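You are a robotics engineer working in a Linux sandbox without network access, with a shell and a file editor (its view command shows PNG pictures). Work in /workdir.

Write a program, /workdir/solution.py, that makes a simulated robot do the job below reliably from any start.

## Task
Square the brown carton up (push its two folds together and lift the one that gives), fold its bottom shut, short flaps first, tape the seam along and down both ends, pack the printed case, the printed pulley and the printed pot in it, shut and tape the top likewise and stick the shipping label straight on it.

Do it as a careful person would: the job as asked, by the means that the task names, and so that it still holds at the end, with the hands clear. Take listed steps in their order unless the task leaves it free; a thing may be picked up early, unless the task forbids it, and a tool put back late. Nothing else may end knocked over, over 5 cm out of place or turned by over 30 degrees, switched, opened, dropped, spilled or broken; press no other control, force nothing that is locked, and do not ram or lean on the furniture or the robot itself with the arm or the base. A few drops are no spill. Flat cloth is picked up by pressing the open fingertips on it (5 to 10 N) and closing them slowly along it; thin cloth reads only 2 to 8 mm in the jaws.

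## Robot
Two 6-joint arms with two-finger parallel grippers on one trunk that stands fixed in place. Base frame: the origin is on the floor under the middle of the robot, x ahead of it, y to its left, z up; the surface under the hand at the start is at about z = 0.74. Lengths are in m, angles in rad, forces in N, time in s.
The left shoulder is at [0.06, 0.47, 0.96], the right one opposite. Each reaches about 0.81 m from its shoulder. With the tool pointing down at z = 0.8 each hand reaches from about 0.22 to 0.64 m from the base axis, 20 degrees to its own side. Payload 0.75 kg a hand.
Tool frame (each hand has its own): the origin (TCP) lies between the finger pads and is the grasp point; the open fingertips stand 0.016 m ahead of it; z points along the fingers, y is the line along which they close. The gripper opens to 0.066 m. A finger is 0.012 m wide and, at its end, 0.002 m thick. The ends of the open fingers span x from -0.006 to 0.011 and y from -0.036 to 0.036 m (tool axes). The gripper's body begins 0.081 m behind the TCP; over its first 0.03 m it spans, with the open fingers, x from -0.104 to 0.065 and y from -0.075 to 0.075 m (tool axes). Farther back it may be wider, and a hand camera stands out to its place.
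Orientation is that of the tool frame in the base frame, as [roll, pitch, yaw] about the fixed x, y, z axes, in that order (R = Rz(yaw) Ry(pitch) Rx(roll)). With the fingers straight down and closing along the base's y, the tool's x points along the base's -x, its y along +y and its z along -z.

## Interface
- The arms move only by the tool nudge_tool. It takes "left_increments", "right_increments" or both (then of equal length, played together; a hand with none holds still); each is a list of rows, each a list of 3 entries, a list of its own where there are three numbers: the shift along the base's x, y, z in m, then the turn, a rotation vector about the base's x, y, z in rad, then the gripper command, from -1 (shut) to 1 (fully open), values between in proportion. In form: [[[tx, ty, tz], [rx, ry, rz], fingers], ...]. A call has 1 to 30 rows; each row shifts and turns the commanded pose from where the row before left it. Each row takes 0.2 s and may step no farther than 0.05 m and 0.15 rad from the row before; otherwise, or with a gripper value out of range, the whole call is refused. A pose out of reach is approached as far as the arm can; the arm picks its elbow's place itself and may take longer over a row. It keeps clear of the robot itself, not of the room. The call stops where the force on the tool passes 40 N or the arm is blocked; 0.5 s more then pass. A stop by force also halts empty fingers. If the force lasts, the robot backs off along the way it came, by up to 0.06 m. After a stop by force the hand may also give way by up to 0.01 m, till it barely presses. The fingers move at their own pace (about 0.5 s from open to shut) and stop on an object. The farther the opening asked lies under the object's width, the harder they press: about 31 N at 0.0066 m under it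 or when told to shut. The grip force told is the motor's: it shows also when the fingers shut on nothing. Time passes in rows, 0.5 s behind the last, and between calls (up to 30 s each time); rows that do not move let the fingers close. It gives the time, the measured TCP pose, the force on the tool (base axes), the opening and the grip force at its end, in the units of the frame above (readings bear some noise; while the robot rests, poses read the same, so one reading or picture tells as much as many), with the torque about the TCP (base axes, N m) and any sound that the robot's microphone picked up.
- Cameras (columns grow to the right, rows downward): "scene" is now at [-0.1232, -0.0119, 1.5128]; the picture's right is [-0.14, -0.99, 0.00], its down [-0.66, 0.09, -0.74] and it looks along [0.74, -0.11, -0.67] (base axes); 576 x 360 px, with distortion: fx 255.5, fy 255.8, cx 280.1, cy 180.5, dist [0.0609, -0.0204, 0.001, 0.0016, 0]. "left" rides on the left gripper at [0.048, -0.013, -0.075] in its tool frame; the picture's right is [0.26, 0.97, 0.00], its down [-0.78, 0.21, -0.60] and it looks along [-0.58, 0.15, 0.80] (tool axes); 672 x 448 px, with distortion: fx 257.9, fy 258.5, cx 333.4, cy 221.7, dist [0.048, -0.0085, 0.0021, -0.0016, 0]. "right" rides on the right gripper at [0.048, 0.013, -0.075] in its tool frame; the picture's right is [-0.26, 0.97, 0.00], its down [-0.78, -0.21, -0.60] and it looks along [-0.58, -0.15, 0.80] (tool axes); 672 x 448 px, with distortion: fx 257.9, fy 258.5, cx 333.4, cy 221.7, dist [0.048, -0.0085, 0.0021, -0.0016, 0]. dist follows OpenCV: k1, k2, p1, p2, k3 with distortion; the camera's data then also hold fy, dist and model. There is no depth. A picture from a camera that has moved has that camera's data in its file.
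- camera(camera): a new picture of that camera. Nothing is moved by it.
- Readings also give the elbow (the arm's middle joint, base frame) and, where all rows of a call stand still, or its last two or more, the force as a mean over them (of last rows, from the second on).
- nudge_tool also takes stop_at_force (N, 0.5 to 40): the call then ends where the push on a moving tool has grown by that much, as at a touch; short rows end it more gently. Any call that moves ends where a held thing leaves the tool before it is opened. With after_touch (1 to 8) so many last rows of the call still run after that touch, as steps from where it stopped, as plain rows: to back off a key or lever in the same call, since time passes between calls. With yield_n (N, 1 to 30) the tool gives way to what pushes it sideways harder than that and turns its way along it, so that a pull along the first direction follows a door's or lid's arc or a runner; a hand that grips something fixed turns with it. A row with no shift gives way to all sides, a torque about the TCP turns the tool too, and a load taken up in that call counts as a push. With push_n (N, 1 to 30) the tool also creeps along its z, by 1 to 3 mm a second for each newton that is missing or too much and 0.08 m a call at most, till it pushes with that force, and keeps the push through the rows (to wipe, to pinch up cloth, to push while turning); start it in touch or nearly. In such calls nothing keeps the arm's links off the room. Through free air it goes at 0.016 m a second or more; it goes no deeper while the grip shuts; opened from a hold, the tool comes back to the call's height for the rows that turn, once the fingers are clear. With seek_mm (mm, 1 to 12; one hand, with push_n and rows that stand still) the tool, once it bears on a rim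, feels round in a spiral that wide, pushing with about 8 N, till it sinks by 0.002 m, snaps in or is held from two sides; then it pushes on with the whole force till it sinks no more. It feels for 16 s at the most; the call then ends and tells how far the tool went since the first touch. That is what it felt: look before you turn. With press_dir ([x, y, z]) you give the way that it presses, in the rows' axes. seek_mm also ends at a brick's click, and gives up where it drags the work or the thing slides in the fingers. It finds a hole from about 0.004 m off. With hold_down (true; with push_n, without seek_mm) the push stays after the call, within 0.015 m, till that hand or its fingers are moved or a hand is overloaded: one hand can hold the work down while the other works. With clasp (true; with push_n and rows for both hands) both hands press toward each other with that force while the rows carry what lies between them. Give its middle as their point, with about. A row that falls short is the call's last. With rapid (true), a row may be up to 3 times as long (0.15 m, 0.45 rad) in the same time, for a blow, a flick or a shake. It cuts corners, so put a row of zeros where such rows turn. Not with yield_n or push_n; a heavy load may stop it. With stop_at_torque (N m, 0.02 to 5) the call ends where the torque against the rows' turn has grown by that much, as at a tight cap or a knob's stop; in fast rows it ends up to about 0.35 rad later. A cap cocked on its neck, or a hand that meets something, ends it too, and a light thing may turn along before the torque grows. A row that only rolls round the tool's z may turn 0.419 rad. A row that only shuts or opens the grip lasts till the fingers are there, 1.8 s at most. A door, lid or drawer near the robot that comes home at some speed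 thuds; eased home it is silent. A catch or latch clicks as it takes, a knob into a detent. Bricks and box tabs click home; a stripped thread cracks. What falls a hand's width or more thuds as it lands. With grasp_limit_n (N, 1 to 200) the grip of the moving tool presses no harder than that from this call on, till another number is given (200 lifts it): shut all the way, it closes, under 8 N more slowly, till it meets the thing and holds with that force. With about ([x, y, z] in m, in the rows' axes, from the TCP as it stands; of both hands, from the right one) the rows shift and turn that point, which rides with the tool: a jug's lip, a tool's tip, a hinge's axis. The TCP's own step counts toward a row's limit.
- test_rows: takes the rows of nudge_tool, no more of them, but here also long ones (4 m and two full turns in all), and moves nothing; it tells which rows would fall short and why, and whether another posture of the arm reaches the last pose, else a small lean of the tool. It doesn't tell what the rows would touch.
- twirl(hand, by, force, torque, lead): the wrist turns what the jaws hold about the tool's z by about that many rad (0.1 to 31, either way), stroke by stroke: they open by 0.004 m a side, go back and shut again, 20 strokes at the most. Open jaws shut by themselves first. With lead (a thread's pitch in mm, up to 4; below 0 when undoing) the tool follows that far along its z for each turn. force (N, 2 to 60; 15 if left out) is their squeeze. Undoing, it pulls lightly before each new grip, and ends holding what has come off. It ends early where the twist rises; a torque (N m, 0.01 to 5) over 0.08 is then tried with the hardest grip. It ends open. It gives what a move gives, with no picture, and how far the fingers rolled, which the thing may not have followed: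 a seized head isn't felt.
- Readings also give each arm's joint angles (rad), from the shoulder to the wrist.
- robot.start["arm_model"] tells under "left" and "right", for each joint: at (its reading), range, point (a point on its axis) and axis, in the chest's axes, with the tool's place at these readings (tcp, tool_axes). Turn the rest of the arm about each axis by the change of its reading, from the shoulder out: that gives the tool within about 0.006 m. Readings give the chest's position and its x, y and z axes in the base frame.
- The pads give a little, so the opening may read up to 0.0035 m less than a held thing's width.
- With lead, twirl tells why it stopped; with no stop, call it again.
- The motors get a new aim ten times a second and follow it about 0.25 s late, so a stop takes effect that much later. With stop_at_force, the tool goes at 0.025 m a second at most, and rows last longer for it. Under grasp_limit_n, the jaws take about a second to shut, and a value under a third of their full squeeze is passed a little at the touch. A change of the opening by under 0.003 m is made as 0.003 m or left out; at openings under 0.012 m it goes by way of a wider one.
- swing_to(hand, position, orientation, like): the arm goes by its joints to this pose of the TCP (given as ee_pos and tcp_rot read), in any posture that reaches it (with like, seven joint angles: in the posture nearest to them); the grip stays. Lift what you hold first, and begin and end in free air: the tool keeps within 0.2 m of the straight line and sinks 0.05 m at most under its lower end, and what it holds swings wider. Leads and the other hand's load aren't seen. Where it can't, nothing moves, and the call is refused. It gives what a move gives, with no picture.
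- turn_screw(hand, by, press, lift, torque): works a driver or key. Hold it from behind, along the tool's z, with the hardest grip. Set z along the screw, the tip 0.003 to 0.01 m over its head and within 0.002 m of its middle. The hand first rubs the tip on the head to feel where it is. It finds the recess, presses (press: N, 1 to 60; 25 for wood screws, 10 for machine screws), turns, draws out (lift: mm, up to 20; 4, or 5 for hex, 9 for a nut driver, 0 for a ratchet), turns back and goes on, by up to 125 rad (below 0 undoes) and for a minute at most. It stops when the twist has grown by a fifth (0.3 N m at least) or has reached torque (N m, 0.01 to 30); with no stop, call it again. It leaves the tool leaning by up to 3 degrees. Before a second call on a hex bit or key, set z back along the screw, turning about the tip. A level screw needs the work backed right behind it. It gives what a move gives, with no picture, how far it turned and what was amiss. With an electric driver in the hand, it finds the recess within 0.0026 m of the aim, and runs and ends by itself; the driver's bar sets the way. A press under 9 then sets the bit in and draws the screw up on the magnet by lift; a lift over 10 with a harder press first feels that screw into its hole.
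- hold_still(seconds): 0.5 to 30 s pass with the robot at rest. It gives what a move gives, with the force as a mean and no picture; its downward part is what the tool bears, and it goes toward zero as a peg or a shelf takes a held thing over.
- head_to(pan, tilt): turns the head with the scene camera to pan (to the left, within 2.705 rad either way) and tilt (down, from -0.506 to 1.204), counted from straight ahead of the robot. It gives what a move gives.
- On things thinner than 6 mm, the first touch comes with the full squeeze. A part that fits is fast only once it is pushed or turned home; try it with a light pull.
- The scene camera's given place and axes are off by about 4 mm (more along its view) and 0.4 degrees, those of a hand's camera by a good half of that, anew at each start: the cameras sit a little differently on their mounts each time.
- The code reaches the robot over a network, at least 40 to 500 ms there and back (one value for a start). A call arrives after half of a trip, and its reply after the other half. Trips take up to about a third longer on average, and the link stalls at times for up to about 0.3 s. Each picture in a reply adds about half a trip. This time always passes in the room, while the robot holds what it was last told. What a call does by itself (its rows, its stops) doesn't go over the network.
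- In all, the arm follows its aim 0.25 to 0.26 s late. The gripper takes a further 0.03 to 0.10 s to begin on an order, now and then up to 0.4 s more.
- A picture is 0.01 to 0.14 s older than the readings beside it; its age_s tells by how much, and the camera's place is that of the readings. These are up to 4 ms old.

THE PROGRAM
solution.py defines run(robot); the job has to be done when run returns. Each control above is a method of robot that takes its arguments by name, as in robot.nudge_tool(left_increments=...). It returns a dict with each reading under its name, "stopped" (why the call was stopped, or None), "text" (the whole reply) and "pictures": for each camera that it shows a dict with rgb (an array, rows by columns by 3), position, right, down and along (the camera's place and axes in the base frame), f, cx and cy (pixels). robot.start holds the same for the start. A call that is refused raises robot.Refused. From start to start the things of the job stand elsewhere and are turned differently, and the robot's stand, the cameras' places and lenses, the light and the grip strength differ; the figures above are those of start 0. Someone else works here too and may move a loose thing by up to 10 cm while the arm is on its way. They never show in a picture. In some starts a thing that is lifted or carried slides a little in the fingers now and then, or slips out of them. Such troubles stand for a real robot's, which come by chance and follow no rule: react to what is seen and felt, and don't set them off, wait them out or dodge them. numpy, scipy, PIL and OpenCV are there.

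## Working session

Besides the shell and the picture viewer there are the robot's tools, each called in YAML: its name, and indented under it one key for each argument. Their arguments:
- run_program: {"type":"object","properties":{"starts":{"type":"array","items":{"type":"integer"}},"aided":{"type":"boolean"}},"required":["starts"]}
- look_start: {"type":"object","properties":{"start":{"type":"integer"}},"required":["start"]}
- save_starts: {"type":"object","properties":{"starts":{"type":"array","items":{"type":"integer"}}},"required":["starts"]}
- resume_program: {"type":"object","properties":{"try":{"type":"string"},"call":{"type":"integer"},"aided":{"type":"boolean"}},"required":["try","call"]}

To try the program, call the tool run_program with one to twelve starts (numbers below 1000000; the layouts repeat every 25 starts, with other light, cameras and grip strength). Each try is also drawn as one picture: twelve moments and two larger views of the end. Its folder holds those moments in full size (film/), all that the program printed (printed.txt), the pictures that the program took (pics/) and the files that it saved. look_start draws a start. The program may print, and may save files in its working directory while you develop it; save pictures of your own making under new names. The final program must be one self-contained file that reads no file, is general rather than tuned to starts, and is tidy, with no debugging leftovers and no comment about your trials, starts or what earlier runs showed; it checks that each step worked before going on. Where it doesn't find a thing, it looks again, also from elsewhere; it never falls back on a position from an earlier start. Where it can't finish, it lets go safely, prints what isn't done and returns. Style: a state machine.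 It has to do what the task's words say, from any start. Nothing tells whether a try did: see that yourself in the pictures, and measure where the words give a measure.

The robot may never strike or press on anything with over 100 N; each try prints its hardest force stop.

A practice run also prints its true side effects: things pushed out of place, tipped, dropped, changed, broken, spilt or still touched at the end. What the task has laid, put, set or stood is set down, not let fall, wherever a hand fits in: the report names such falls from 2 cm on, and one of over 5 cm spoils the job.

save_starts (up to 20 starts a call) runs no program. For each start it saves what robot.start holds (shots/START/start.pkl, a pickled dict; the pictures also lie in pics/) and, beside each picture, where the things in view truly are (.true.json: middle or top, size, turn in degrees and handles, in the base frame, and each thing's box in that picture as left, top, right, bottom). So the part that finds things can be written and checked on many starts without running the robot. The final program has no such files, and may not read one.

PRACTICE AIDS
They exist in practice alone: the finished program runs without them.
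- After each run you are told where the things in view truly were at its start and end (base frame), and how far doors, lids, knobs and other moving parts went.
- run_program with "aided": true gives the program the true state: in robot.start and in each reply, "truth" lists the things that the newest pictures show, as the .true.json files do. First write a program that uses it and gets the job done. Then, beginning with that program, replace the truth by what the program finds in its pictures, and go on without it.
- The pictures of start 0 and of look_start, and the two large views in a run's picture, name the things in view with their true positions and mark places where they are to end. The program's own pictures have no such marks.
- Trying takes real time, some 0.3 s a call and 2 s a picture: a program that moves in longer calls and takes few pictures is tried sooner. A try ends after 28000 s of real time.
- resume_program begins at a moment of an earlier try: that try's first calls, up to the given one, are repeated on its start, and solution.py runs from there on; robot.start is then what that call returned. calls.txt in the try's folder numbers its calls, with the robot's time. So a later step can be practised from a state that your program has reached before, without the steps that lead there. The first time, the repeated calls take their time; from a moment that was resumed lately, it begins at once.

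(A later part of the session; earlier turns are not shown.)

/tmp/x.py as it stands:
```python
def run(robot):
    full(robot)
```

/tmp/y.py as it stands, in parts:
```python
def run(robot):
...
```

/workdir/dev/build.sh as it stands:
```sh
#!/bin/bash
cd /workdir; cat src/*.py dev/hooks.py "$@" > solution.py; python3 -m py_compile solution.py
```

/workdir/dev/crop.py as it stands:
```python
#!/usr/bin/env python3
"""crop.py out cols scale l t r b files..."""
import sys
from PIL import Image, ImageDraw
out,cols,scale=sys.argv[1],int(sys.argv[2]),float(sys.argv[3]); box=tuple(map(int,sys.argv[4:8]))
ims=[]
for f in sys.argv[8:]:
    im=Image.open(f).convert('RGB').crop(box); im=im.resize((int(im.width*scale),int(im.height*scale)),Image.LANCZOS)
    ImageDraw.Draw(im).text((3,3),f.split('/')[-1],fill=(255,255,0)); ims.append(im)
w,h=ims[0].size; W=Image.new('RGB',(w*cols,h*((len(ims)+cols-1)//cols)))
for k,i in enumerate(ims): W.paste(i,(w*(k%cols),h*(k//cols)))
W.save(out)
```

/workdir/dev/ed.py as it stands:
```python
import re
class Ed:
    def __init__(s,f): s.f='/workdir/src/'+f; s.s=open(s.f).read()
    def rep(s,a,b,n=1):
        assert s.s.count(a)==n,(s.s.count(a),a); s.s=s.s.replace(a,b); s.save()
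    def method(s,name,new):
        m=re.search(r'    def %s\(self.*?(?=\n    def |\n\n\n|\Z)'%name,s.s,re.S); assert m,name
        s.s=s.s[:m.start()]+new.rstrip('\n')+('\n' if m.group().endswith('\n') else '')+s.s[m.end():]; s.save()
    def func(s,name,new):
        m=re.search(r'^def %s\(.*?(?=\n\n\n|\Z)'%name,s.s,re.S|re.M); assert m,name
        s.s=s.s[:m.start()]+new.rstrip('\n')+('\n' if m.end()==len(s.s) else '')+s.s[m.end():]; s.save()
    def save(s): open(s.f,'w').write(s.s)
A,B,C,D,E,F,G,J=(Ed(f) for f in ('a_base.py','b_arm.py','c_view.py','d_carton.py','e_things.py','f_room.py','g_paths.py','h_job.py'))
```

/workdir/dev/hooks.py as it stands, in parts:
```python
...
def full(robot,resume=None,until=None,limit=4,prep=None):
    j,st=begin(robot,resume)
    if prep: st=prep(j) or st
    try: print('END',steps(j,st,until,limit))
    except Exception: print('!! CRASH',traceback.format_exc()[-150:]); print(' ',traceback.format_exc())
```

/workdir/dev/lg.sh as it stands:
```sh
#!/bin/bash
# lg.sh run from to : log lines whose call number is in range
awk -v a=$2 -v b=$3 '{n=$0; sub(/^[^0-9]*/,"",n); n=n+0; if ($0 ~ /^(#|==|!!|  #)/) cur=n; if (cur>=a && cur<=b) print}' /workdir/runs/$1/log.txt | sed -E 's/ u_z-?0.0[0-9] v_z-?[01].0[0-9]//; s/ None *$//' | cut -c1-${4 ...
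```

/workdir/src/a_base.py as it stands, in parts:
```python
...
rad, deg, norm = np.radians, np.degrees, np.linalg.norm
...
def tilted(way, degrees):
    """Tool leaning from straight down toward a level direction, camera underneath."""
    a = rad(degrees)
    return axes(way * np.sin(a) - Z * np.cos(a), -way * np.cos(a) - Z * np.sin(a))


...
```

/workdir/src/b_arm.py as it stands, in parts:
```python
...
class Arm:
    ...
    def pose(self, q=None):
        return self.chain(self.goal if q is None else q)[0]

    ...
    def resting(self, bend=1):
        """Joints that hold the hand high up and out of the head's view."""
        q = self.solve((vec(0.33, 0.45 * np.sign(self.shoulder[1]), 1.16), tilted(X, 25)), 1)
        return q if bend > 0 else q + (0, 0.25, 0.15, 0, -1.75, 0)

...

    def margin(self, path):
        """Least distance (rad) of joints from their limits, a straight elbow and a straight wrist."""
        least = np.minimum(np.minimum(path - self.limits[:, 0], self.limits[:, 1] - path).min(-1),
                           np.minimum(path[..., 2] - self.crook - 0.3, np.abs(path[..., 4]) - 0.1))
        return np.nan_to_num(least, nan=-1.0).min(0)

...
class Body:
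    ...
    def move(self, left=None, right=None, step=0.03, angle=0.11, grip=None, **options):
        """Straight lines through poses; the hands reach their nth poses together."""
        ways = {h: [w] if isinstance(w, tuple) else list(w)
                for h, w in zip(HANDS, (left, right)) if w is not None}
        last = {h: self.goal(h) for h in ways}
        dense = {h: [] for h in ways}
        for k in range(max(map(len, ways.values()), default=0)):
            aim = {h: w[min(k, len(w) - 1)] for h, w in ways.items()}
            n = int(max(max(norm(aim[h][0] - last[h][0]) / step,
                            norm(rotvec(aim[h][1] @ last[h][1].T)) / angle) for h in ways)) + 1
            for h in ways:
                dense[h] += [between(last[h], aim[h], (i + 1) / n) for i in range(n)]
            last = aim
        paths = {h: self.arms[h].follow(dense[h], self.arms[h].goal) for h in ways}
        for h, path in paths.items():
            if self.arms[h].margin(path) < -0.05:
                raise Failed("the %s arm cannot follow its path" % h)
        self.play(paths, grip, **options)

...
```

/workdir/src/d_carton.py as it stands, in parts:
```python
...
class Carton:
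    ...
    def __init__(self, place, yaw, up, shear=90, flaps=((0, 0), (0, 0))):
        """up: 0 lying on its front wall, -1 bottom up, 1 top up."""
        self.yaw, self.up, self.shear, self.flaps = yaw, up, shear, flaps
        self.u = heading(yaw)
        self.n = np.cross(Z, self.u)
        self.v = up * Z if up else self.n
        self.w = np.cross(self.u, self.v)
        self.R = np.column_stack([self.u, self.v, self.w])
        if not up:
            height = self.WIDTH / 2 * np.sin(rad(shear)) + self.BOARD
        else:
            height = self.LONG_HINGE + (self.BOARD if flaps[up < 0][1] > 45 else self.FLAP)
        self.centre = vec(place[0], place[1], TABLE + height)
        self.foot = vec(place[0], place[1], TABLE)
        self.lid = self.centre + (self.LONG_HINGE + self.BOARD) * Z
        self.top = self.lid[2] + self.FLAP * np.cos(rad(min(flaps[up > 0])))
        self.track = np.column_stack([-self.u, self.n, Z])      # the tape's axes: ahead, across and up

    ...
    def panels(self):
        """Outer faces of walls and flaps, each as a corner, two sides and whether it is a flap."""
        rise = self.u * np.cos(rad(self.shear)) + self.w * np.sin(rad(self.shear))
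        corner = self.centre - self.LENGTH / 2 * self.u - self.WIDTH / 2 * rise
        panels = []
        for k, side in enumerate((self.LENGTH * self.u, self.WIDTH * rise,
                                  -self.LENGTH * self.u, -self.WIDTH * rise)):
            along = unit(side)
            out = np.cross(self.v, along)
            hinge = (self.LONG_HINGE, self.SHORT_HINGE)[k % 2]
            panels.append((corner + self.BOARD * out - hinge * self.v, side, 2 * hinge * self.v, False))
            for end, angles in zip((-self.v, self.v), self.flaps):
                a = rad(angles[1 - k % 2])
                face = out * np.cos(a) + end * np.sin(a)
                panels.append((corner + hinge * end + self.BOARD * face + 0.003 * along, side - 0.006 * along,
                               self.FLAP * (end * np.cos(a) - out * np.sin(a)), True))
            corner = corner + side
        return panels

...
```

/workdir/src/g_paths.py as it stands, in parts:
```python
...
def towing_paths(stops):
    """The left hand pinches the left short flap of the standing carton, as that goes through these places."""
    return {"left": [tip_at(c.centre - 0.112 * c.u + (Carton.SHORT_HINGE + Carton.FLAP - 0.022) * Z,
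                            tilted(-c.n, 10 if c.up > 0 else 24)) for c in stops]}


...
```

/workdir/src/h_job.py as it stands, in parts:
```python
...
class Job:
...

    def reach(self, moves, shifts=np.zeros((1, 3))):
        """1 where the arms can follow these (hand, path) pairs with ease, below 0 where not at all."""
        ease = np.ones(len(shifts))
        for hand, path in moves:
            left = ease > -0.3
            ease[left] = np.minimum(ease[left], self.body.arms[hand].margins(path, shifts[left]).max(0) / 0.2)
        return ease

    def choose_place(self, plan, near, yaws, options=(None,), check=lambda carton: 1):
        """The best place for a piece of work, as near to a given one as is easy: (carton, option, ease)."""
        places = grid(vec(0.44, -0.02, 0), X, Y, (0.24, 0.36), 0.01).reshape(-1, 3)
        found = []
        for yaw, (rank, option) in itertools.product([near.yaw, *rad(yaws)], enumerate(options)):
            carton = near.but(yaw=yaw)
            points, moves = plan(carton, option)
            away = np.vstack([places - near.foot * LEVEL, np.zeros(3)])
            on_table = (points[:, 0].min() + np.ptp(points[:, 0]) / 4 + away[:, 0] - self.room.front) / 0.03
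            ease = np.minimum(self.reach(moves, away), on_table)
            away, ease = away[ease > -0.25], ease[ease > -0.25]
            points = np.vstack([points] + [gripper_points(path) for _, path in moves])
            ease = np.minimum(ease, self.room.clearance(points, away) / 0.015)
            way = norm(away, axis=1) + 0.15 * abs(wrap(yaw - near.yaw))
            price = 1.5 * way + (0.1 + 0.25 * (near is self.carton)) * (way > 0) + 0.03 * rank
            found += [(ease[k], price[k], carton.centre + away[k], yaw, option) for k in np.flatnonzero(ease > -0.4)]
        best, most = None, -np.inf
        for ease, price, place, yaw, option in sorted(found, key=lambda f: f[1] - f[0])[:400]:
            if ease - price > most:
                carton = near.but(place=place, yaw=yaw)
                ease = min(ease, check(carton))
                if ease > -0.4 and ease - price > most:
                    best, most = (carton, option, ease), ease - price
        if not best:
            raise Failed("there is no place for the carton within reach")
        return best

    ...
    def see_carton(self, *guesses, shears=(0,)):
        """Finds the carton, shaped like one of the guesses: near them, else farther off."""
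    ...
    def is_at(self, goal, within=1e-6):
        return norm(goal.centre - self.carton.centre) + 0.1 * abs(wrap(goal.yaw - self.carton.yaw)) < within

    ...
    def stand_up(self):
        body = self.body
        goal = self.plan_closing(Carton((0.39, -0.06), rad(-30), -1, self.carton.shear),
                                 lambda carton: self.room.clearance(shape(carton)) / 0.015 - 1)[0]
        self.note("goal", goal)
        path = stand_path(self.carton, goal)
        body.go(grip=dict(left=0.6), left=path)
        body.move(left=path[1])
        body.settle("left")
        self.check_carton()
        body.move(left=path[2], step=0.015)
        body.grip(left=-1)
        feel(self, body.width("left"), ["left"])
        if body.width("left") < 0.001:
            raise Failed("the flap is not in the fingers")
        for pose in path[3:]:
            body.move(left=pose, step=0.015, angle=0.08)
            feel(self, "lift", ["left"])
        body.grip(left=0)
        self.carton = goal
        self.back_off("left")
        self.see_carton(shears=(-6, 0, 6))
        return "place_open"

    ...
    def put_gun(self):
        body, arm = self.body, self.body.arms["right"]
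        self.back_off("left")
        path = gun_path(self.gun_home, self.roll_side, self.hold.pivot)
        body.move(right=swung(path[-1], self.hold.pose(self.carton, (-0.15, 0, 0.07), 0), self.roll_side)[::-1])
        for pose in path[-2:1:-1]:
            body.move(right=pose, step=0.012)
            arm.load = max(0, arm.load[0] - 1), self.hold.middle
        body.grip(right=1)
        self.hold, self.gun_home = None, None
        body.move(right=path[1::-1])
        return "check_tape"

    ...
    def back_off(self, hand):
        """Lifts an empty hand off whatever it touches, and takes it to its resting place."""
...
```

```bash
cd /workdir && cat > /tmp/e.py <<'E'
exec(open('/workdir/dev/ed.py').read())
B.rep("q + (0, 0.25, 0.15, 0, -1.75, 0)","q + (0, 0.3, 0.6, 0, -1.85, 0)")
B.rep("def margin(self, path):","def margin(self, path, straight=0.3):")
B.rep("path[..., 2] - self.crook - 0.3,","path[..., 2] - self.crook - straight,")
B.rep("if self.arms[h].margin(path) < -0.05:","if self.arms[h].margin(path, 0.1) < -0.05:")
D.rep("""        self.R = np.column_stack([self.u, self.v, self.w])
""","""        self.R = np.column_stack([self.u, self.v, self.w])
        self.rise = self.u * np.cos(rad(shear)) + self.w * np.sin(rad(shear))       # along the short walls
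""")
D.rep("""        rise = self.u * np.cos(rad(self.shear)) + self.w * np.sin(rad(self.shear))
        corner = self.centre - self.LENGTH / 2 * self.u - self.WIDTH / 2 * rise
""","""        corner = self.centre - self.LENGTH / 2 * self.u - self.WIDTH / 2 * self.rise
""")
D.rep("""(self.LENGTH * self.u, self.WIDTH * rise,
                                  -self.LENGTH * self.u, -self.WIDTH * rise)""","""(self.LENGTH * self.u, self.WIDTH * self.rise,
                                  -self.LENGTH * self.u, -self.WIDTH * self.rise)""")
G.rep("tilted(-c.n, 10 if c.up > 0 else 24)","tilted(c.up * c.rise, 10 if c.up > 0 else 24)")
J.rep("def reach(self, moves, shifts=np.zeros((1, 3))):","def reach(self, moves, shifts=np.zeros((1, 3)), most=1.0):")
J.rep("ease = np.ones(len(shifts))","ease = np.full(len(shifts), most)")
J.rep("ease = np.minimum(self.reach(moves, away), on_table)","ease = np.minimum(self.reach(moves, away, 2.0), on_table)")
J.rep("""            price = 1.5 * way + (0.1 + 0.25 * (near is self.carton)) * (way > 0) + 0.03 * rank
""","""            price = 1.5 * way + 0.55 * (near is self.carton) * (way > 0) + 0.03 * rank - 0.1 * np.clip(ease - 1, 0, 1)
            ease = np.minimum(ease, 1)
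""")
J.rep("self.hold.pose(self.carton, (-0.15, 0, 0.07), 0), self.roll_side)[::-1]","self.hold.pose(self.carton, (-0.12, 0, 0.06), 0), self.roll_side)[::-1]")
J.rep("""            self.back_off("left")
            self.see_carton()
            if not self.is_at(goal, 0.015):""","""            self.back_off("left")
            self.see_carton(shears=(-6, 0, 6))
            if not self.is_at(goal, 0.015):""")
E
python3 /tmp/e.py && dev/build.sh /tmp/x.py
```

```text
(no output)
```

run_program:
  starts: [0,1,2,3,4,5]
  aided: true

```text
start 0: the program ran to its end; ended at 1288 s after 677 calls; force stops 0; side effects: none; picture: runs/107_start0/film.png
truly, at the start (base frame, m): brown carton middle [0.429, -0.052, 0.742], turned -85.0 degrees; printed case middle [0.451, 0.305, 0.763], turned -118.0 degrees; brown carton inside top [0.385, -0.055, 0.818], turned -85.0 degrees; printed pulley middle [0.53, 0.253, 0.764], turned -124.0 degrees; printed pot middle [0.609, 0.201, 0.769], turned -124.0 degrees; shipping label middle [0.61, -0.303, 0.815], turned -103.0 degrees; brown carton left bottom flap middle [0.342, -0.023, 0.748], turned to 0.0 degrees (shut 90.0, open 0.0); brown carton back bottom flap middle [0.352, -0.208, 0.751], turned to 0.0 degrees (shut 90.0, open 0.0); brown carton left wall middle [0.426, -0.017, 0.748], turned to 2.0 degrees (shut 90.0, open 0.0); brown carton front bottom flap middle [0.341, -0.059, 0.742], turned to 0.0 degrees (shut 90.0, open 0.0); parts board middle [0.53, 0.253, 0.744], turned -124.0 degrees; brown carton back wall middle [0.441, -0.201, 0.751], turned to 178.0 degrees (shut 90.0, open 0.0); brown carton left top flap middle [0.511, -0.01, 0.748], turned to 0.0 degrees (shut 90.0, open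 0.0); brown carton front top flap middle [0.518, -0.045, 0.742], turned to 0.0 degrees (shut 90.0, open 0.0); brown carton back top flap middle [0.53, -0.194, 0.751], turned to 0.0 degrees (shut 90.0, open 0.0)
truly, at the end (base frame, m): brown carton middle [0.404, -0.139, 0.792], turned 151.0 degrees; shipping label middle [0.408, -0.087, 0.845], turned -119.0 degrees; red tape gun middle [0.506, -0.504, 0.769], turned 3.0 degrees
truly, parts that move: brown carton left bottom flap turns from 90 (shut) to 0 (open) degrees: 0 at the start, 0 to 172 on the way, 89.8 at the end; brown carton back bottom flap turns from 90 (shut) to 0 (open) degrees: 0 at the start, -7.6 to 90.5 on the way, 90.1 at the end; brown carton left wall turns from 90 (shut) to 0 (open) degrees: 2 at the start, 2 to 135 on the way, 87.5 at the end; brown carton front bottom flap turns from 90 (shut) to 0 (open) degrees: 0 at the start, -7.3 to 90.6 on the way, 90.1 at the end; brown carton back wall turns from 90 (shut) to 0 (open) degrees: 178 at the start, 45 to 178 on the way, 92.5 at the end; brown carton left top flap turns from 90 (shut) to 0 (open) degrees: 0 at the start, 0 to 172 on the way, 91.7 at the end; brown carton front top flap turns from 90 (shut) to 0 (open) degrees: 0 at the start, -2 to 90.4 on the way, 90.3 at the end; brown carton back top flap turns from 90 (shut) to 0 (open) degrees: 0 at the start, -2.2 to 90.4 on the way, 90.2 at the end
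END None

start 1: the program ran to its end; ended at 257 s after 146 calls; force stops 0; side effects: carton back bottom is still touched; carton front bottom is still touched; pc gun is still touched; picture: runs/107_start1/film.png
truly, at the start (base frame, m): brown carton middle [0.452, -0.015, 0.742], turned -88.0 degrees; printed case middle [0.542, 0.395, 0.763], turned -153.0 degrees; brown carton inside top [0.407, -0.016, 0.818], turned -88.0 degrees; printed pulley middle [0.576, 0.306, 0.764], turned -159.0 degrees; printed pot middle [0.609, 0.218, 0.769], turned -159.0 degrees; shipping label middle [0.654, -0.294, 0.815], turned -97.0 degrees; brown carton back bottom flap middle [0.368, -0.168, 0.751], turned to 0.0 degrees (shut 90.0, open 0.0); brown carton back wall middle [0.457, -0.165, 0.751], turned to 178.0 degrees (shut 90.0, open 0.0); brown carton front bottom flap middle [0.363, -0.018, 0.742], turned to 0.0 degrees (shut 90.0, open 0.0); brown carton left bottom flap middle [0.366, 0.017, 0.748], turned to 0.0 degrees (shut 90.0, open 0.0); brown carton left wall middle [0.451, 0.02, 0.748], turned to 2.0 degrees (shut 90.0, open 0.0); parts board middle [0.576, 0.306, 0.744], turned -159.0 degrees; brown carton back top flap middle [0.546, -0.162, 0.751], turned to 0.0 degrees (shut 90.0, open 0.0); brown carton left top flap middle [0.535, 0.023, 0.748], turned to 0.0 degrees (shut 90.0, open 0.0); brown carton front top flap middle [0.541, -0.012, 0.742], turned to 0.0 degrees (shut 90.0, open 0.0)
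truly, at the end (base frame, m): brown carton middle [0.375, -0.125, 0.866], turned -26.0 degrees; printed case middle [0.542, 0.395, 0.763], turned -153.0 degrees; brown carton inside top [0.409, -0.056, 0.911], turned -26.0 degrees; printed pulley middle [0.576, 0.306, 0.764], turned -159.0 degrees; printed pot middle [0.609, 0.218, 0.769], turned -159.0 degrees; shipping label middle [0.654, -0.294, 0.815], turned -97.0 degrees; brown carton left bottom flap middle [0.345, -0.026, 0.91], turned to 94.1 degrees (shut 90.0, open 0.0); brown carton left wall middle [0.311, -0.008, 0.866], turned to 87.4 degrees (shut 90.0, open 0.0); red tape gun middle [0.589, -0.14, 1.101], turned 71.0 degrees; brown carton front bottom flap middle [0.392, -0.09, 0.917], turned to 90.4 degrees (shut 90.0, open 0.0); brown carton back bottom flap middle [0.432, -0.024, 0.918], turned to 88.9 degrees (shut 90.0, open 0.0); brown carton left top flap middle [0.311, -0.008, 0.781], turned to -0.0 degrees (shut 90.0, open 0.0); brown carton back wall middle [0.448, 0.01, 0.866], turned to 92.6 degrees (shut 90.0, open 0.0); brown carton right bottom flap middle [0.478, -0.088, 0.912], turned to 91.7 degrees (shut 90.0, open 0.0); brown carton front top flap middle [0.376, -0.123, 0.778], turned to 3.0 degrees (shut 90.0, open 0.0); brown carton right wall middle [0.512, -0.107, 0.866], turned to 87.4 degrees (shut 90.0, open 0.0)
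truly, parts that move: brown carton back bottom flap turns from 90 (shut) to 0 (open) degrees: 0 at the start, -6.7 to 90.4 on the way, 88.9 at the end; brown carton back wall turns from 90 (shut) to 0 (open) degrees: 178 at the start, 45 to 178 on the way, 92.6 at the end; brown carton front bottom flap turns from 90 (shut) to 0 (open) degrees: 0 at the start, -4.2 to 90.4 on the way, 90.4 at the end; brown carton left bottom flap turns from 90 (shut) to 0 (open) degrees: 0 at the start, -1.5 to 172 on the way, 94.1 at the end; brown carton left wall turns from 90 (shut) to 0 (open) degrees: 2 at the start, 2 to 135 on the way, 87.4 at the end; brown carton back top flap turns from 90 (shut) to 0 (open) degrees: 0 at the start, -0.1 to 4.3 on the way, 1.2 at the end; brown carton left top flap turns from 90 (shut) to 0 (open) degrees: 0 at the start, 0 to 0 on the way, -0 at the end; brown carton front top flap turns from 90 (shut) to 0 (open) degrees: 0 at the start, -0.9 to 3.3 on the way, 3 at the end
!! FAILED 146 aim_gun the right arm cannot follow its path
!! FAILED 146 recover the right arm cannot follow its path
!! FAILED 146 recover the right arm cannot follow its path
!! FAILED 146 recover the right arm cannot follow its path
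!! FAILED 146 recover the right arm cannot follow its path
GIVE UP recover
END None

start 2: the program ran to its end; ended at 253 s after 147 calls; force stops 0; side effects: carton back bottom is still touched; carton front bottom is still touched; pc gun is still touched; picture: runs/107_start2/film.png
truly, at the start (base frame, m): brown carton middle [0.49, 0.021, 0.742], turned -107.0 degrees; printed case middle [0.532, 0.338, 0.763], turned -109.0 degrees; brown carton inside top [0.448, 0.034, 0.818], turned -107.0 degrees; printed pulley middle [0.618, 0.297, 0.764], turned -115.0 degrees; printed pot middle [0.704, 0.256, 0.769], turned -115.0 degrees; shipping label middle [0.664, -0.221, 0.815], turned -66.0 degrees; brown carton back bottom flap middle [0.361, -0.096, 0.751], turned to 0.0 degrees (shut 90.0, open 0.0); brown carton back wall middle [0.446, -0.122, 0.751], turned to 178.0 degrees (shut 90.0, open 0.0); brown carton front bottom flap middle [0.405, 0.047, 0.742], turned to 0.0 degrees (shut 90.0, open 0.0); brown carton left bottom flap middle [0.42, 0.08, 0.748], turned to 0.0 degrees (shut 90.0, open 0.0); brown carton back top flap middle [0.53, -0.149, 0.751], turned to 0.0 degrees (shut 90.0, open 0.0); parts board middle [0.618, 0.297, 0.744], turned -115.0 degrees; brown carton left wall middle [0.501, 0.054, 0.748], turned to 2.0 degrees (shut 90.0, open 0.0); brown carton front top flap middle [0.575, -0.005, 0.742], turned to 0.0 degrees (shut 90.0, open 0.0); brown carton left top flap middle [0.582, 0.029, 0.748], turned to 0.0 degrees (shut 90.0, open 0.0); red tape gun middle [0.465, -0.415, 0.769], turned 0.0 degrees
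truly, at the end (base frame, m): brown carton middle [0.384, -0.133, 0.866], turned -26.0 degrees; printed case middle [0.532, 0.338, 0.763], turned -109.0 degrees; brown carton inside top [0.418, -0.064, 0.911], turned -26.0 degrees; printed pulley middle [0.618, 0.297, 0.764], turned -115.0 degrees; printed pot middle [0.704, 0.256, 0.769], turned -115.0 degrees; shipping label middle [0.664, -0.221, 0.815], turned -66.0 degrees; brown carton left bottom flap middle [0.352, -0.033, 0.904], turned to 103.7 degrees (shut 90.0, open 0.0); brown carton left wall middle [0.319, -0.016, 0.866], turned to 88.3 degrees (shut 90.0, open 0.0); red tape gun middle [0.595, -0.153, 1.08], turned 54.0 degrees; brown carton front bottom flap middle [0.401, -0.099, 0.916], turned to 90.8 degrees (shut 90.0, open 0.0); brown carton back bottom flap middle [0.439, -0.031, 0.918], turned to 88.7 degrees (shut 90.0, open 0.0); brown carton back wall middle [0.455, 0.003, 0.866], turned to 91.7 degrees (shut 90.0, open 0.0); brown carton left top flap middle [0.319, -0.016, 0.781], turned to -0.0 degrees (shut 90.0, open 0.0); brown carton right bottom flap middle [0.487, -0.097, 0.909], turned to 95.8 degrees (shut 90.0, open 0.0); brown carton front top flap middle [0.385, -0.131, 0.778], turned to 2.8 degrees (shut 90.0, open 0.0); brown carton right wall middle [0.52, -0.114, 0.866], turned to 88.3 degrees (shut 90.0, open 0.0)
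truly, parts that move: brown carton back bottom flap turns from 90 (shut) to 0 (open) degrees: 0 at the start, -5.8 to 90.6 on the way, 88.7 at the end; brown carton back wall turns from 90 (shut) to 0 (open) degrees: 178 at the start, 45 to 178 on the way, 91.7 at the end; brown carton front bottom flap turns from 90 (shut) to 0 (open) degrees: 0 at the start, -5 to 90.8 on the way, 90.8 at the end; brown carton left bottom flap turns from 90 (shut) to 0 (open) degrees: 0 at the start, 0 to 172 on the way, 103.7 at the end; brown carton back top flap turns from 90 (shut) to 0 (open) degrees: 0 at the start, 0 to 4.4 on the way, 0.8 at the end; brown carton left wall turns from 90 (shut) to 0 (open) degrees: 2 at the start, 2 to 135 on the way, 88.3 at the end; brown carton front top flap turns from 90 (shut) to 0 (open) degrees: 0 at the start, -0.5 to 2.9 on the way, 2.8 at the end; brown carton left top flap turns from 90 (shut) to 0 (open) degrees: 0 at the start, 0 to 0 on the way, -0 at the end
!! FAILED 29 open_up the right arm cannot reach there
!! FAILED 99 fold_short the right arm cannot follow its path
!! FAILED 147 aim_gun the right arm cannot follow its path
!! FAILED 147 recover the right arm cannot follow its path
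!! FAILED 147 recover the right arm cannot follow its path
GIVE UP recover
END None

start 3: the program ran to its end; ended at 812 s after 463 calls; force stops 0; side effects: none; picture: runs/107_start3/film.png
truly, at the start (base frame, m): brown carton middle [0.469, 0.002, 0.742], turned -108.0 degrees; printed case middle [0.505, 0.244, 0.763], turned 46.0 degrees; brown carton inside top [0.426, 0.015, 0.818], turned -108.0 degrees; printed pulley middle [0.444, 0.317, 0.764], turned 40.0 degrees; printed pot middle [0.383, 0.389, 0.769], turned 40.0 degrees; shipping label middle [0.625, -0.279, 0.815], turned -83.0 degrees; parts board middle [0.444, 0.317, 0.744], turned 40.0 degrees; brown carton back bottom flap middle [0.338, -0.114, 0.751], turned to 0.0 degrees (shut 90.0, open 0.0); brown carton back wall middle [0.423, -0.141, 0.751], turned to 178.0 degrees (shut 90.0, open 0.0); brown carton left bottom flap middle [0.398, 0.061, 0.748], turned to 0.0 degrees (shut 90.0, open 0.0); brown carton front bottom flap middle [0.384, 0.029, 0.742], turned to 0.0 degrees (shut 90.0, open 0.0); brown carton left wall middle [0.479, 0.035, 0.748], turned to 2.0 degrees (shut 90.0, open 0.0); brown carton back top flap middle [0.507, -0.168, 0.751], turned to 0.0 degrees (shut 90.0, open 0.0); brown carton front top flap middle [0.553, -0.026, 0.742], turned to 0.0 degrees (shut 90.0, open 0.0); brown carton left top flap middle [0.56, 0.009, 0.748], turned to 0.0 degrees (shut 90.0, open 0.0); label feeder middle [0.651, -0.276, 0.777], turned -83.0 degrees
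truly, at the end (base frame, m): brown carton middle [0.415, -0.155, 0.792], turned 155.0 degrees; shipping label middle [0.419, -0.103, 0.845], turned -115.0 degrees; red tape gun middle [0.456, -0.475, 0.769], turned 8.0 degrees
truly, parts that move: brown carton back bottom flap turns from 90 (shut) to 0 (open) degrees: 0 at the start, -8.4 to 90.5 on the way, 90.1 at the end; brown carton back wall turns from 90 (shut) to 0 (open) degrees: 178 at the start, 45 to 178 on the way, 92.5 at the end; brown carton left bottom flap turns from 90 (shut) to 0 (open) degrees: 0 at the start, 0 to 172 on the way, 90.1 at the end; brown carton front bottom flap turns from 90 (shut) to 0 (open) degrees: 0 at the start, -3.4 to 90.5 on the way, 90.1 at the end; brown carton left wall turns from 90 (shut) to 0 (open) degrees: 2 at the start, 2 to 135 on the way, 87.5 at the end; brown carton back top flap turns from 90 (shut) to 0 (open) degrees: 0 at the start, -0.1 to 90.5 on the way, 90.3 at the end; brown carton front top flap turns from 90 (shut) to 0 (open) degrees: 0 at the start, -0.8 to 90.4 on the way, 90.3 at the end; brown carton left top flap turns from 90 (shut) to 0 (open) degrees: 0 at the start, 0 to 172 on the way, 93.2 at the end
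END None

start 4: the program ran to its end; ended at 891 s after 529 calls; force stops 0; side effects: none; picture: runs/107_start4/film.png
truly, at the start (base frame, m): brown carton middle [0.431, -0.067, 0.742], turned -106.0 degrees; printed case middle [0.461, 0.16, 0.763], turned -84.0 degrees; brown carton inside top [0.388, -0.055, 0.818], turned -106.0 degrees; printed pulley middle [0.556, 0.16, 0.764], turned -90.0 degrees; printed pot middle [0.651, 0.16, 0.769], turned -90.0 degrees; shipping label middle [0.61, -0.289, 0.815], turned -94.0 degrees; brown carton back wall middle [0.39, -0.211, 0.751], turned to 178.0 degrees (shut 90.0, open 0.0); brown carton back bottom flap middle [0.305, -0.187, 0.751], turned to 0.0 degrees (shut 90.0, open 0.0); brown carton back top flap middle [0.476, -0.235, 0.751], turned to 0.0 degrees (shut 90.0, open 0.0); brown carton left bottom flap middle [0.358, -0.01, 0.748], turned to 0.0 degrees (shut 90.0, open 0.0); brown carton front bottom flap middle [0.345, -0.043, 0.742], turned to 0.0 degrees (shut 90.0, open 0.0); brown carton left wall middle [0.44, -0.033, 0.748], turned to 2.0 degrees (shut 90.0, open 0.0); brown carton front top flap middle [0.516, -0.091, 0.742], turned to 0.0 degrees (shut 90.0, open 0.0); brown carton left top flap middle [0.522, -0.056, 0.748], turned to 0.0 degrees (shut 90.0, open 0.0); parts board middle [0.556, 0.16, 0.744], turned -90.0 degrees; label feeder middle [0.636, -0.291, 0.777], turned -94.0 degrees
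truly, at the end (base frame, m): brown carton middle [0.358, -0.191, 0.866], turned -32.0 degrees; printed case middle [0.461, 0.16, 0.763], turned -84.0 degrees; brown carton inside top [0.398, -0.125, 0.911], turned -32.0 degrees; printed pulley middle [0.556, 0.16, 0.764], turned -90.0 degrees; printed pot middle [0.651, 0.16, 0.769], turned -90.0 degrees; shipping label middle [0.61, -0.289, 0.815], turned -94.0 degrees; brown carton front bottom flap middle [0.378, -0.158, 0.917], turned to 90.3 degrees (shut 90.0, open 0.0); brown carton right bottom flap middle [0.463, -0.164, 0.912], turned to 91.7 degrees (shut 90.0, open 0.0); brown carton right wall middle [0.495, -0.185, 0.866], turned to 88.3 degrees (shut 90.0, open 0.0); red tape gun middle [0.482, -0.474, 0.769], turned 6.0 degrees; brown carton left bottom flap middle [0.337, -0.088, 0.912], turned to 91.8 degrees (shut 90.0, open 0.0); brown carton back bottom flap middle [0.422, -0.094, 0.917], turned to 90.4 degrees (shut 90.0, open 0.0)
truly, parts that move: brown carton back wall turns from 90 (shut) to 0 (open) degrees: 178 at the start, 45 to 178 on the way, 91.7 at the end; brown carton back bottom flap turns from 90 (shut) to 0 (open) degrees: 0 at the start, -10 to 90.5 on the way, 90.4 at the end; brown carton back top flap turns from 90 (shut) to 0 (open) degrees: 0 at the start, -2.4 to 3.8 on the way, 1 at the end; brown carton left bottom flap turns from 90 (shut) to 0 (open) degrees: 0 at the start, 0 to 172 on the way, 91.8 at the end; brown carton front bottom flap turns from 90 (shut) to 0 (open) degrees: 0 at the start, -2.5 to 90.6 on the way, 90.3 at the end; brown carton left wall turns from 90 (shut) to 0 (open) degrees: 2 at the start, 2 to 135 on the way, 88.3 at the end; brown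 carton front top flap turns from 90 (shut) to 0 (open) degrees: 0 at the start, -1.5 to 4.7 on the way, 0.4 at the end; brown carton left top flap turns from 90 (shut) to 0 (open) degrees: 0 at the start, 0 to 0 on the way, -0 at the end
!! FAILED 91 fold_short the left arm cannot follow its path
!! FAILED 502 turn_over the left arm cannot reach there
!! FAILED 511 turn_over the left arm cannot reach there
!! FAILED 520 turn_over the left arm cannot reach there
!! FAILED 529 turn_over the left arm cannot reach there
GIVE UP recover
END None

start 5: the program ran to its end; ended at 797 s after 428 calls; force stops 5, the hardest at 40 N; side effects: pc gun is still touched; picture: runs/107_start5/film.png
truly, at the start (base frame, m): brown carton middle [0.377, 0.071, 0.742], turned -113.0 degrees; printed case middle [0.564, 0.456, 0.763], turned 137.0 degrees; brown carton inside top [0.335, 0.088, 0.818], turned -113.0 degrees; printed pulley middle [0.493, 0.394, 0.764], turned 131.0 degrees; printed pot middle [0.422, 0.331, 0.769], turned 131.0 degrees; shipping label middle [0.565, -0.132, 0.815], turned -97.0 degrees; brown carton back wall middle [0.318, -0.067, 0.751], turned to 178.0 degrees (shut 90.0, open 0.0); brown carton left wall middle [0.39, 0.103, 0.748], turned to 2.0 degrees (shut 90.0, open 0.0); brown carton back top flap middle [0.4, -0.102, 0.751], turned to 0.0 degrees (shut 90.0, open 0.0); brown carton back bottom flap middle [0.237, -0.033, 0.751], turned to 0.0 degrees (shut 90.0, open 0.0); brown carton front top flap middle [0.458, 0.036, 0.742], turned to 0.0 degrees (shut 90.0, open 0.0); brown carton front bottom flap middle [0.295, 0.105, 0.742], turned to 0.0 degrees (shut 90.0, open 0.0); brown carton left top flap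 middle [0.469, 0.07, 0.748], turned to 0.0 degrees (shut 90.0, open 0.0); brown carton left bottom flap middle [0.312, 0.136, 0.748], turned to 0.0 degrees (shut 90.0, open 0.0); label feeder middle [0.591, -0.136, 0.777], turned -97.0 degrees; parts board middle [0.493, 0.394, 0.744], turned 131.0 degrees
truly, at the end (base frame, m): brown carton middle [0.345, -0.051, 0.792], turned 150.0 degrees; shipping label middle [0.565, -0.132, 0.815], turned -97.0 degrees; red tape gun middle [0.317, 0.105, 1.016], turned -31.0 degrees; brown carton right top flap middle [0.318, 0.055, 0.835], turned to 95.9 degrees (shut 90.0, open 0.0); brown carton back top flap middle [0.399, 0.052, 0.843], turned to 90.5 degrees (shut 90.0, open 0.0); brown carton right wall middle [0.285, 0.073, 0.792], turned to 88.0 degrees (shut 90.0, open 0.0); brown carton front top flap middle [0.364, -0.018, 0.843], turned to 90.3 degrees (shut 90.0, open 0.0); brown carton back wall middle [0.418, 0.085, 0.792], turned to 92.0 degrees (shut 90.0, open 0.0)
truly, parts that move: brown carton back wall turns from 90 (shut) to 0 (open) degrees: 178 at the start, 45 to 178 on the way, 92 at the end; brown carton left wall turns from 90 (shut) to 0 (open) degrees: 2 at the start, 2 to 135 on the way, 88 at the end; brown carton back top flap turns from 90 (shut) to 0 (open) degrees: 0 at the start, -0.2 to 90.5 on the way, 90.5 at the end; brown carton back bottom flap turns from 90 (shut) to 0 (open) degrees: 0 at the start, -6.9 to 90.6 on the way, 90.1 at the end; brown carton front top flap turns from 90 (shut) to 0 (open) degrees: 0 at the start, -1.4 to 90.5 on the way, 90.3 at the end; brown carton front bottom flap turns from 90 (shut) to 0 (open) degrees: 0 at the start, -7.3 to 90.8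 on the way, 90.1 at the end; brown carton left top flap turns from 90 (shut) to 0 (open) degrees: 0 at the start, 0 to 172 on the way, 95.5 at the end; brown carton left bottom flap turns from 90 (shut) to 0 (open) degrees: 0 at the start, 0 to 172 on the way, 89.9 at the end
!! FAILED 408 tape_second_half an arm was stopped: stopped in row 7 (right hand): the force on the tool passed its limit at 40 N (the readings are from after th
!! FAILED 413 put_gun an arm was stopped: stopped in row 3 (right hand): the force on the tool passed its limit at 40 N (the readings are from after the stop); 
!! FAILED 418 put_gun an arm was stopped: stopped in row 3 (right hand): the force on the tool passed its limit at 40 N (the readings are from after the stop); 
!! FAILED 423 put_gun an arm was stopped: stopped in row 3 (right hand): the force on the tool passed its limit at 40 N (the readings are from after the stop); 
!! FAILED 428 put_gun an arm was stopped: stopped in row 3 (right hand): the force on the tool passed its limit at 40 N (the readings are from after the stop); 
GIVE UP recover
END None
```

```bash
cd /workdir && cat > dev/seq.sh <<'E'
#!/bin/bash
# seq.sh run... : the states gone through, unusual ones only in full
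for r in "$@"; do echo "$r: $(grep '^==' /workdir/runs/$r/log.txt | awk '{printf "%s:%s ", substr($2,2), $4}' | sed -E 's/[0-9]+:(take_gun|tape_first_half|tape_second_half|put_gun|seek_part|put_part|check_part|lay_label|smooth_label) //g')"; done
E
chmod +x dev/seq.sh; dev/seq.sh 107_start{0,3,4,5}; grep -h "tape \[" runs/107_start{0,3,4,5}/log.txt | cut -c1-90
```

```text
107_start0: 29:place_flat 39:open_up 69:stand_up 89:place_open 89:fold_short 104:fold_long 139:aim_gun 200:check_tape 206:fold_long 241:aim_gun 303:check_tape 309:fold_long 344:aim_gun 406:check_tape 412:turn_over 443:place_open 444:pick_part 470:pick_part 494:pick_part 516:place_open 528:fold_short 540:fold_long 575:aim_gun 635:check_tape 641:place_shut 641:take_label 677:None 
107_start3: 29:place_flat 29:open_up 63:stand_up 83:place_open 83:fold_short 98:fold_long 132:aim_gun 200:check_tape 206:turn_over 237:place_open 238:pick_part 258:pick_part 278:pick_part 297:place_open 308:fold_short 320:fold_long 354:aim_gun 422:check_tape 428:place_shut 428:take_label 463:None 
107_start4: 29:place_flat 29:open_up 58:stand_up 80:place_open 80:fold_short 91:recover 98:take_stock 100:fold_long 132:aim_gun 192:check_tape 198:fold_long 234:aim_gun 293:check_tape 299:fold_long 333:aim_gun 395:check_tape 401:fold_long 436:aim_gun 496:check_tape 502:turn_over 502:recover 509:take_stock 511:turn_over 511:recover 518:take_stock 520:turn_over 520:recover 527:take_stock 529:turn_over 529:recover 
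107_start5: 29:place_flat 38:place_flat 38:open_up 68:stand_up 88:place_open 88:fold_short 103:fold_long 137:aim_gun 200:check_tape 206:turn_over 235:place_open 236:pick_part 260:pick_part 281:pick_part 300:place_open 311:fold_short 327:fold_long 362:aim_gun 408:recover 413:recover 418:recover 423:recover 428:recover 
#206 tape [19 17 26 27 26 23  1  2 25 25 25 25 25 24 31 24] 
#309 tape [18 17 26 27 26 27 25  3 25 26 25 26 25 25 30 29] 
#412 tape [15 18 24 26 25 27 26 25 25 26 25 25 26 25 28 27] 
#641 tape [25 18 26 26 25 26 25 26 25 24 25 25 26 24 27 17] 
#206 tape [21 19 26 26 27 27 27 27 26 27 24 25 25 26 30 29] 
#428 tape [25 11 27 27 25 27 27 26 26 27 26 27 26 24 29 27] 
#198 tape [10 17 26 27 28 29 16  0  0  7 27 26 26 25 29 27]  T:[ 398 -122  866] y-32 s88 u
#299 tape [14 16 28 25 26 27 28 20  1  3 26 26 27 24 29 27]  T:[ 399 -124  867] y-32 s88 u
#401 tape [12 17 27 26 26 27 27 21 -1  4 26 25 26 24 28 27]  T:[ 399 -125  867] y-32 s88 u
#502 tape [14 17 27 26 28 27 26 26 26 27 27 25 25 23 30 28]  T:[ 400 -126  867] y-32 s88 u
#206 tape [16 16 27 25 25 25 27 25 26 25 24 24 24 25 30 26] 
```

```bash
cd /workdir && ls runs/107_start0/20[0-6]_s.png runs/107_start4/19[2-8]_s.png && python3 dev/crop.py /tmp/c.png 3 3 230 120 400 280 runs/107_start0/206_s.png runs/107_start0/309_s.png runs/107_start0/412_s.png runs/107_start4/198_s.png runs/107_start4/299_s.png runs/107_start4/502_s.png
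```

```text
runs/107_start0/205_s.png
runs/107_start0/206_s.png
runs/107_start4/197_s.png
runs/107_start4/198_s.png
```

View /tmp/c.png

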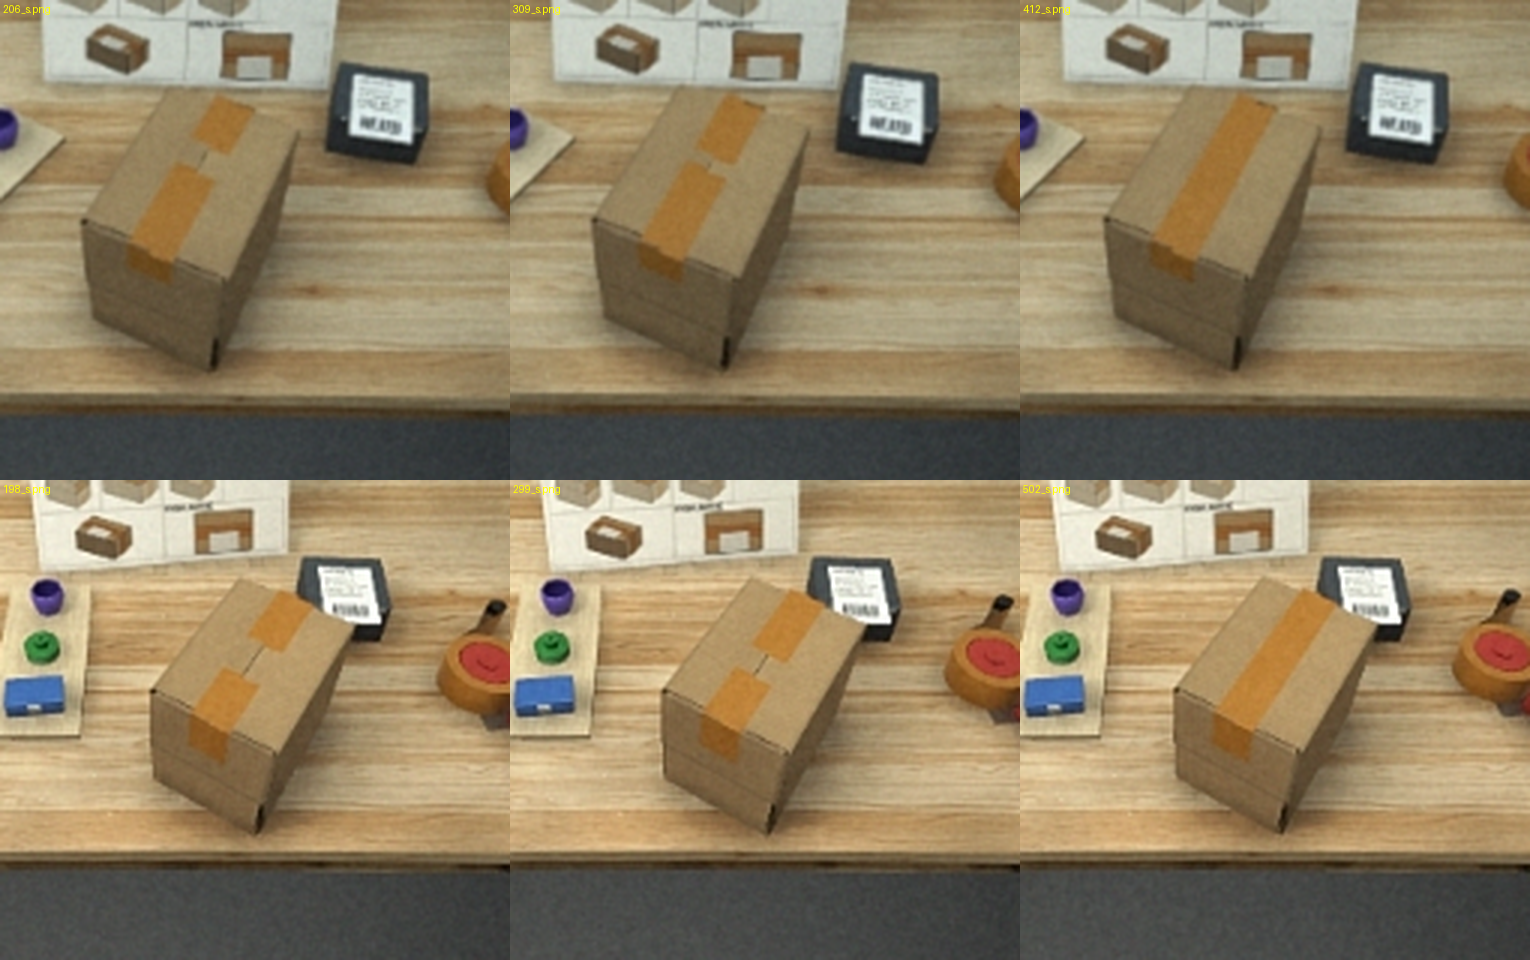

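```bash
cd /workdir && dev/lg.sh 107_start4 132 170 130 | grep -v "^  #" | sed -E 's/ T:.*//' ; echo; dev/lg.sh 107_start4 458 475 130 | grep -v "^  #"| sed -E 's/ T:.*//'
```

```text
== #132 t=246 aim_gun
#133 seam C[ 390 -124]y-31s79 0.378 
#134 [-150   35] at[-148    3   39] lack[-1 -2 -3] st0 true[-144  -24   36] lean1 side5 yaw1 piv31
#135 sight [  0 -29  -1] 4.86 1.16
#136 [-150   35] at[-151   -1   37] lack[-1 -1 -4] st0 true[-147    5   36] lean1 side-0 yaw-2 piv32
#137 sight [0 2 1] -0.541 1.17
== #137 t=249 tape_first_half
#138 [-150  -38] at[-152    0  -34] lack[ 1 -2 -6] st0 true[-146    8  -36] lean-1 side0 yaw-5 piv32
#139 [-145  -38] at[-144    0  -43] lack[ 0 -2 -3] st0 true[-138    2  -43] lean-1 side1 yaw-1 piv31
#140 [-126  -38] at[-131   -2  -38] lack[-3 -1 -3] st0 true[-128    2  -41] lean1 side-0 yaw0 piv32 rip
#141 [-126  -34] at[-130    0  -31] lack[-4 -1 -5] st0 true[-129    3  -35] lean2 side0 yaw2 piv32 rip
#142 [-126  -22] at[-129    0  -22] lack[-4 -1 -5] st0 true[-129    5  -25] lean1 side0 yaw1 piv32
#143 [-126  -10] at[-129    0  -12] lack[-4 -1 -3] st0 true[-128    5  -16] lean0 side0 yaw-1 piv32 rip
#144 [-126   -4] at[-128    0   -5] lack[-3 -1 -3] st0 true[-128    5  -10] lean0 side0 yaw-1 piv32
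#145 [-126    0] at[-127    1    1] lack[-3 -2 -3] st0 true[-129    4   -3] lean1 side0 yaw1 piv32
#146 [-126    4] at[-122    2    9] lack[ 1 -3 -6] st0 true[-122    1    4] lean-0 side0 yaw5 piv31
#147 [-126    8] at[-121    2    9] lack[ 1 -4 -7] st0 true[-120    2    5] lean-1 side0 yaw3 piv31
#148 [-126   12] at[-118    1   13] lack[ 3 -5 -8] st0 true[-117    8    8] lean-1 side-1 yaw-3 piv33
#149 [-100   13] at[-90   1  13] lack[-6 -5 -8] st0 true[-77   8  10] lean-2 side-1 yaw-1 piv33
#150 [-95  12] at[-94  -4  15] lack[-7 -3  2] st0 true[-93   0   9] lean1 side-0 yaw2 piv33 rip
#151 sight [0 0 0] -1.62 0.707
#152 [-70  12] at[-75  -4  13] lack[-4 -1  1] st-1 true[-72   1   9] lean6 side-0 yaw3 piv33 rip
#153 sight [0 1 0] -0.541 0.695
#154 [-35  12] at[-36  -4  14] lack[-4  2  2] st-2 true[-35   3   9] lean3 side-0 yaw2 piv33 rip
#155 sight [0 0 0] 0 0.725
#156 [ 0 12] at[-2  1 14] lack[-2  1  2] st-1 true[-1  5 10] lean6 side0 yaw4 piv33
#157 sight [0 6 0] -1.08 0.659
#158 [35 12] at[34 -1 13] lack[-2  1  1] st-8 true[38  6  9] lean9 side-0 yaw8 piv33
#159 sight [0 4 0] 0.541 0.772
#160 [35 12] at[37  0 13] lack[-3  1  1] st-7 true[41  7 10] lean8 side-0 yaw7 piv33
== #160 t=274 tape_second_half
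#164 [50 12] at[55 -1 13] lack[-6  1  1] st-7 true[65  4 11] lean20 side-1 yaw8 piv33 snap rip
#165 [60 12] at[55  0 16] lack[-3  1  3] st-7 true[71  4 10] lean33 side-1 yaw8 piv33
#166 [70 12] at[66  0 18] lack[-1  1  5] st-7 true[83  3 12] lean44 side-0 yaw8 piv32 rip
#167 [80 12] at[80 -1 18] lack[-1  2  6] st-7 true[95  4 12] lean44 side-0 yaw9 piv33 rip
#168 [90 12] at[91  0 18] lack[-1  2  6] st-7 true[107   4  11] lean43 side0 yaw9 piv33
#169 [97 12] at[110  -4   4] lack[-9  4 -3] st-7 true[128  -1  -6] lean39 side-0 yaw7 piv33
#170 [134 -24] at[134   6 -18] lack[ 0  1 -4] st0 true[132   9 -12] lean50 side-1 yaw0 piv33

#458 [-35  12] at[-39  -3  14] lack[-2  0  2] st1 true[-38   6  10] lean3 side-0 yaw-3 piv37 rip
#459 sight [0 1 0] -0.541 0.697
#460 [ 0 12] at[ 2 -1 13] lack[-3  1  1] st-3 true[ 4  3 10] lean6 side1 yaw4 piv37 rip
#461 sight [0 2 0] 1.08 0.683
#462 [35 12] at[36 -2 13] lack[-3  2  1] st-5 true[41  4 11] lean9 side1 yaw6 piv37
#463 sight [0 2 0] 1.08 0.742
#464 [35 12] at[37 -1 13] lack[-4  3  1] st-5 true[42  7 11] lean8 side0 yaw5 piv37
== #464 t=781 tape_second_half
#468 [50 12] at[52  0 13] lack[-6  2  1] st-5 true[64  3 11] lean20 side0 yaw5 piv37 rip rip
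#469 [60 12] at[54  1 15] lack[-2  2  2] st-5 true[69  3 12] lean34 side0 yaw6 piv37
#470 [70 12] at[65 -2 16] lack[1 3 3] st-5 true[81  1 11] lean45 side0 yaw6 piv37 rip
#471 [80 12] at[81 -1 15] lack[0 4 3] st-5 true[95  3 12] lean45 side-0 yaw6 piv37 rip
#472 [90 12] at[91  0 15] lack[-1  4  3] st-5 true[106   1  11] lean45 side1 yaw7 piv37
#473 [97 12] at[108  -2   4] lack[-8  5 -3] st-5 true[129  -4  -4] lean40 side1 yaw5 piv36
#474 [134 -24] at[134   5 -22] lack[ 0  2 -1] st0 true[134   5 -15] lean50 side1 yaw1 piv37
#475 [130 -24] at[129   2 -26] lack[0 1 0] st0 true[128   2 -18] lean51 side1 yaw1 piv37
```

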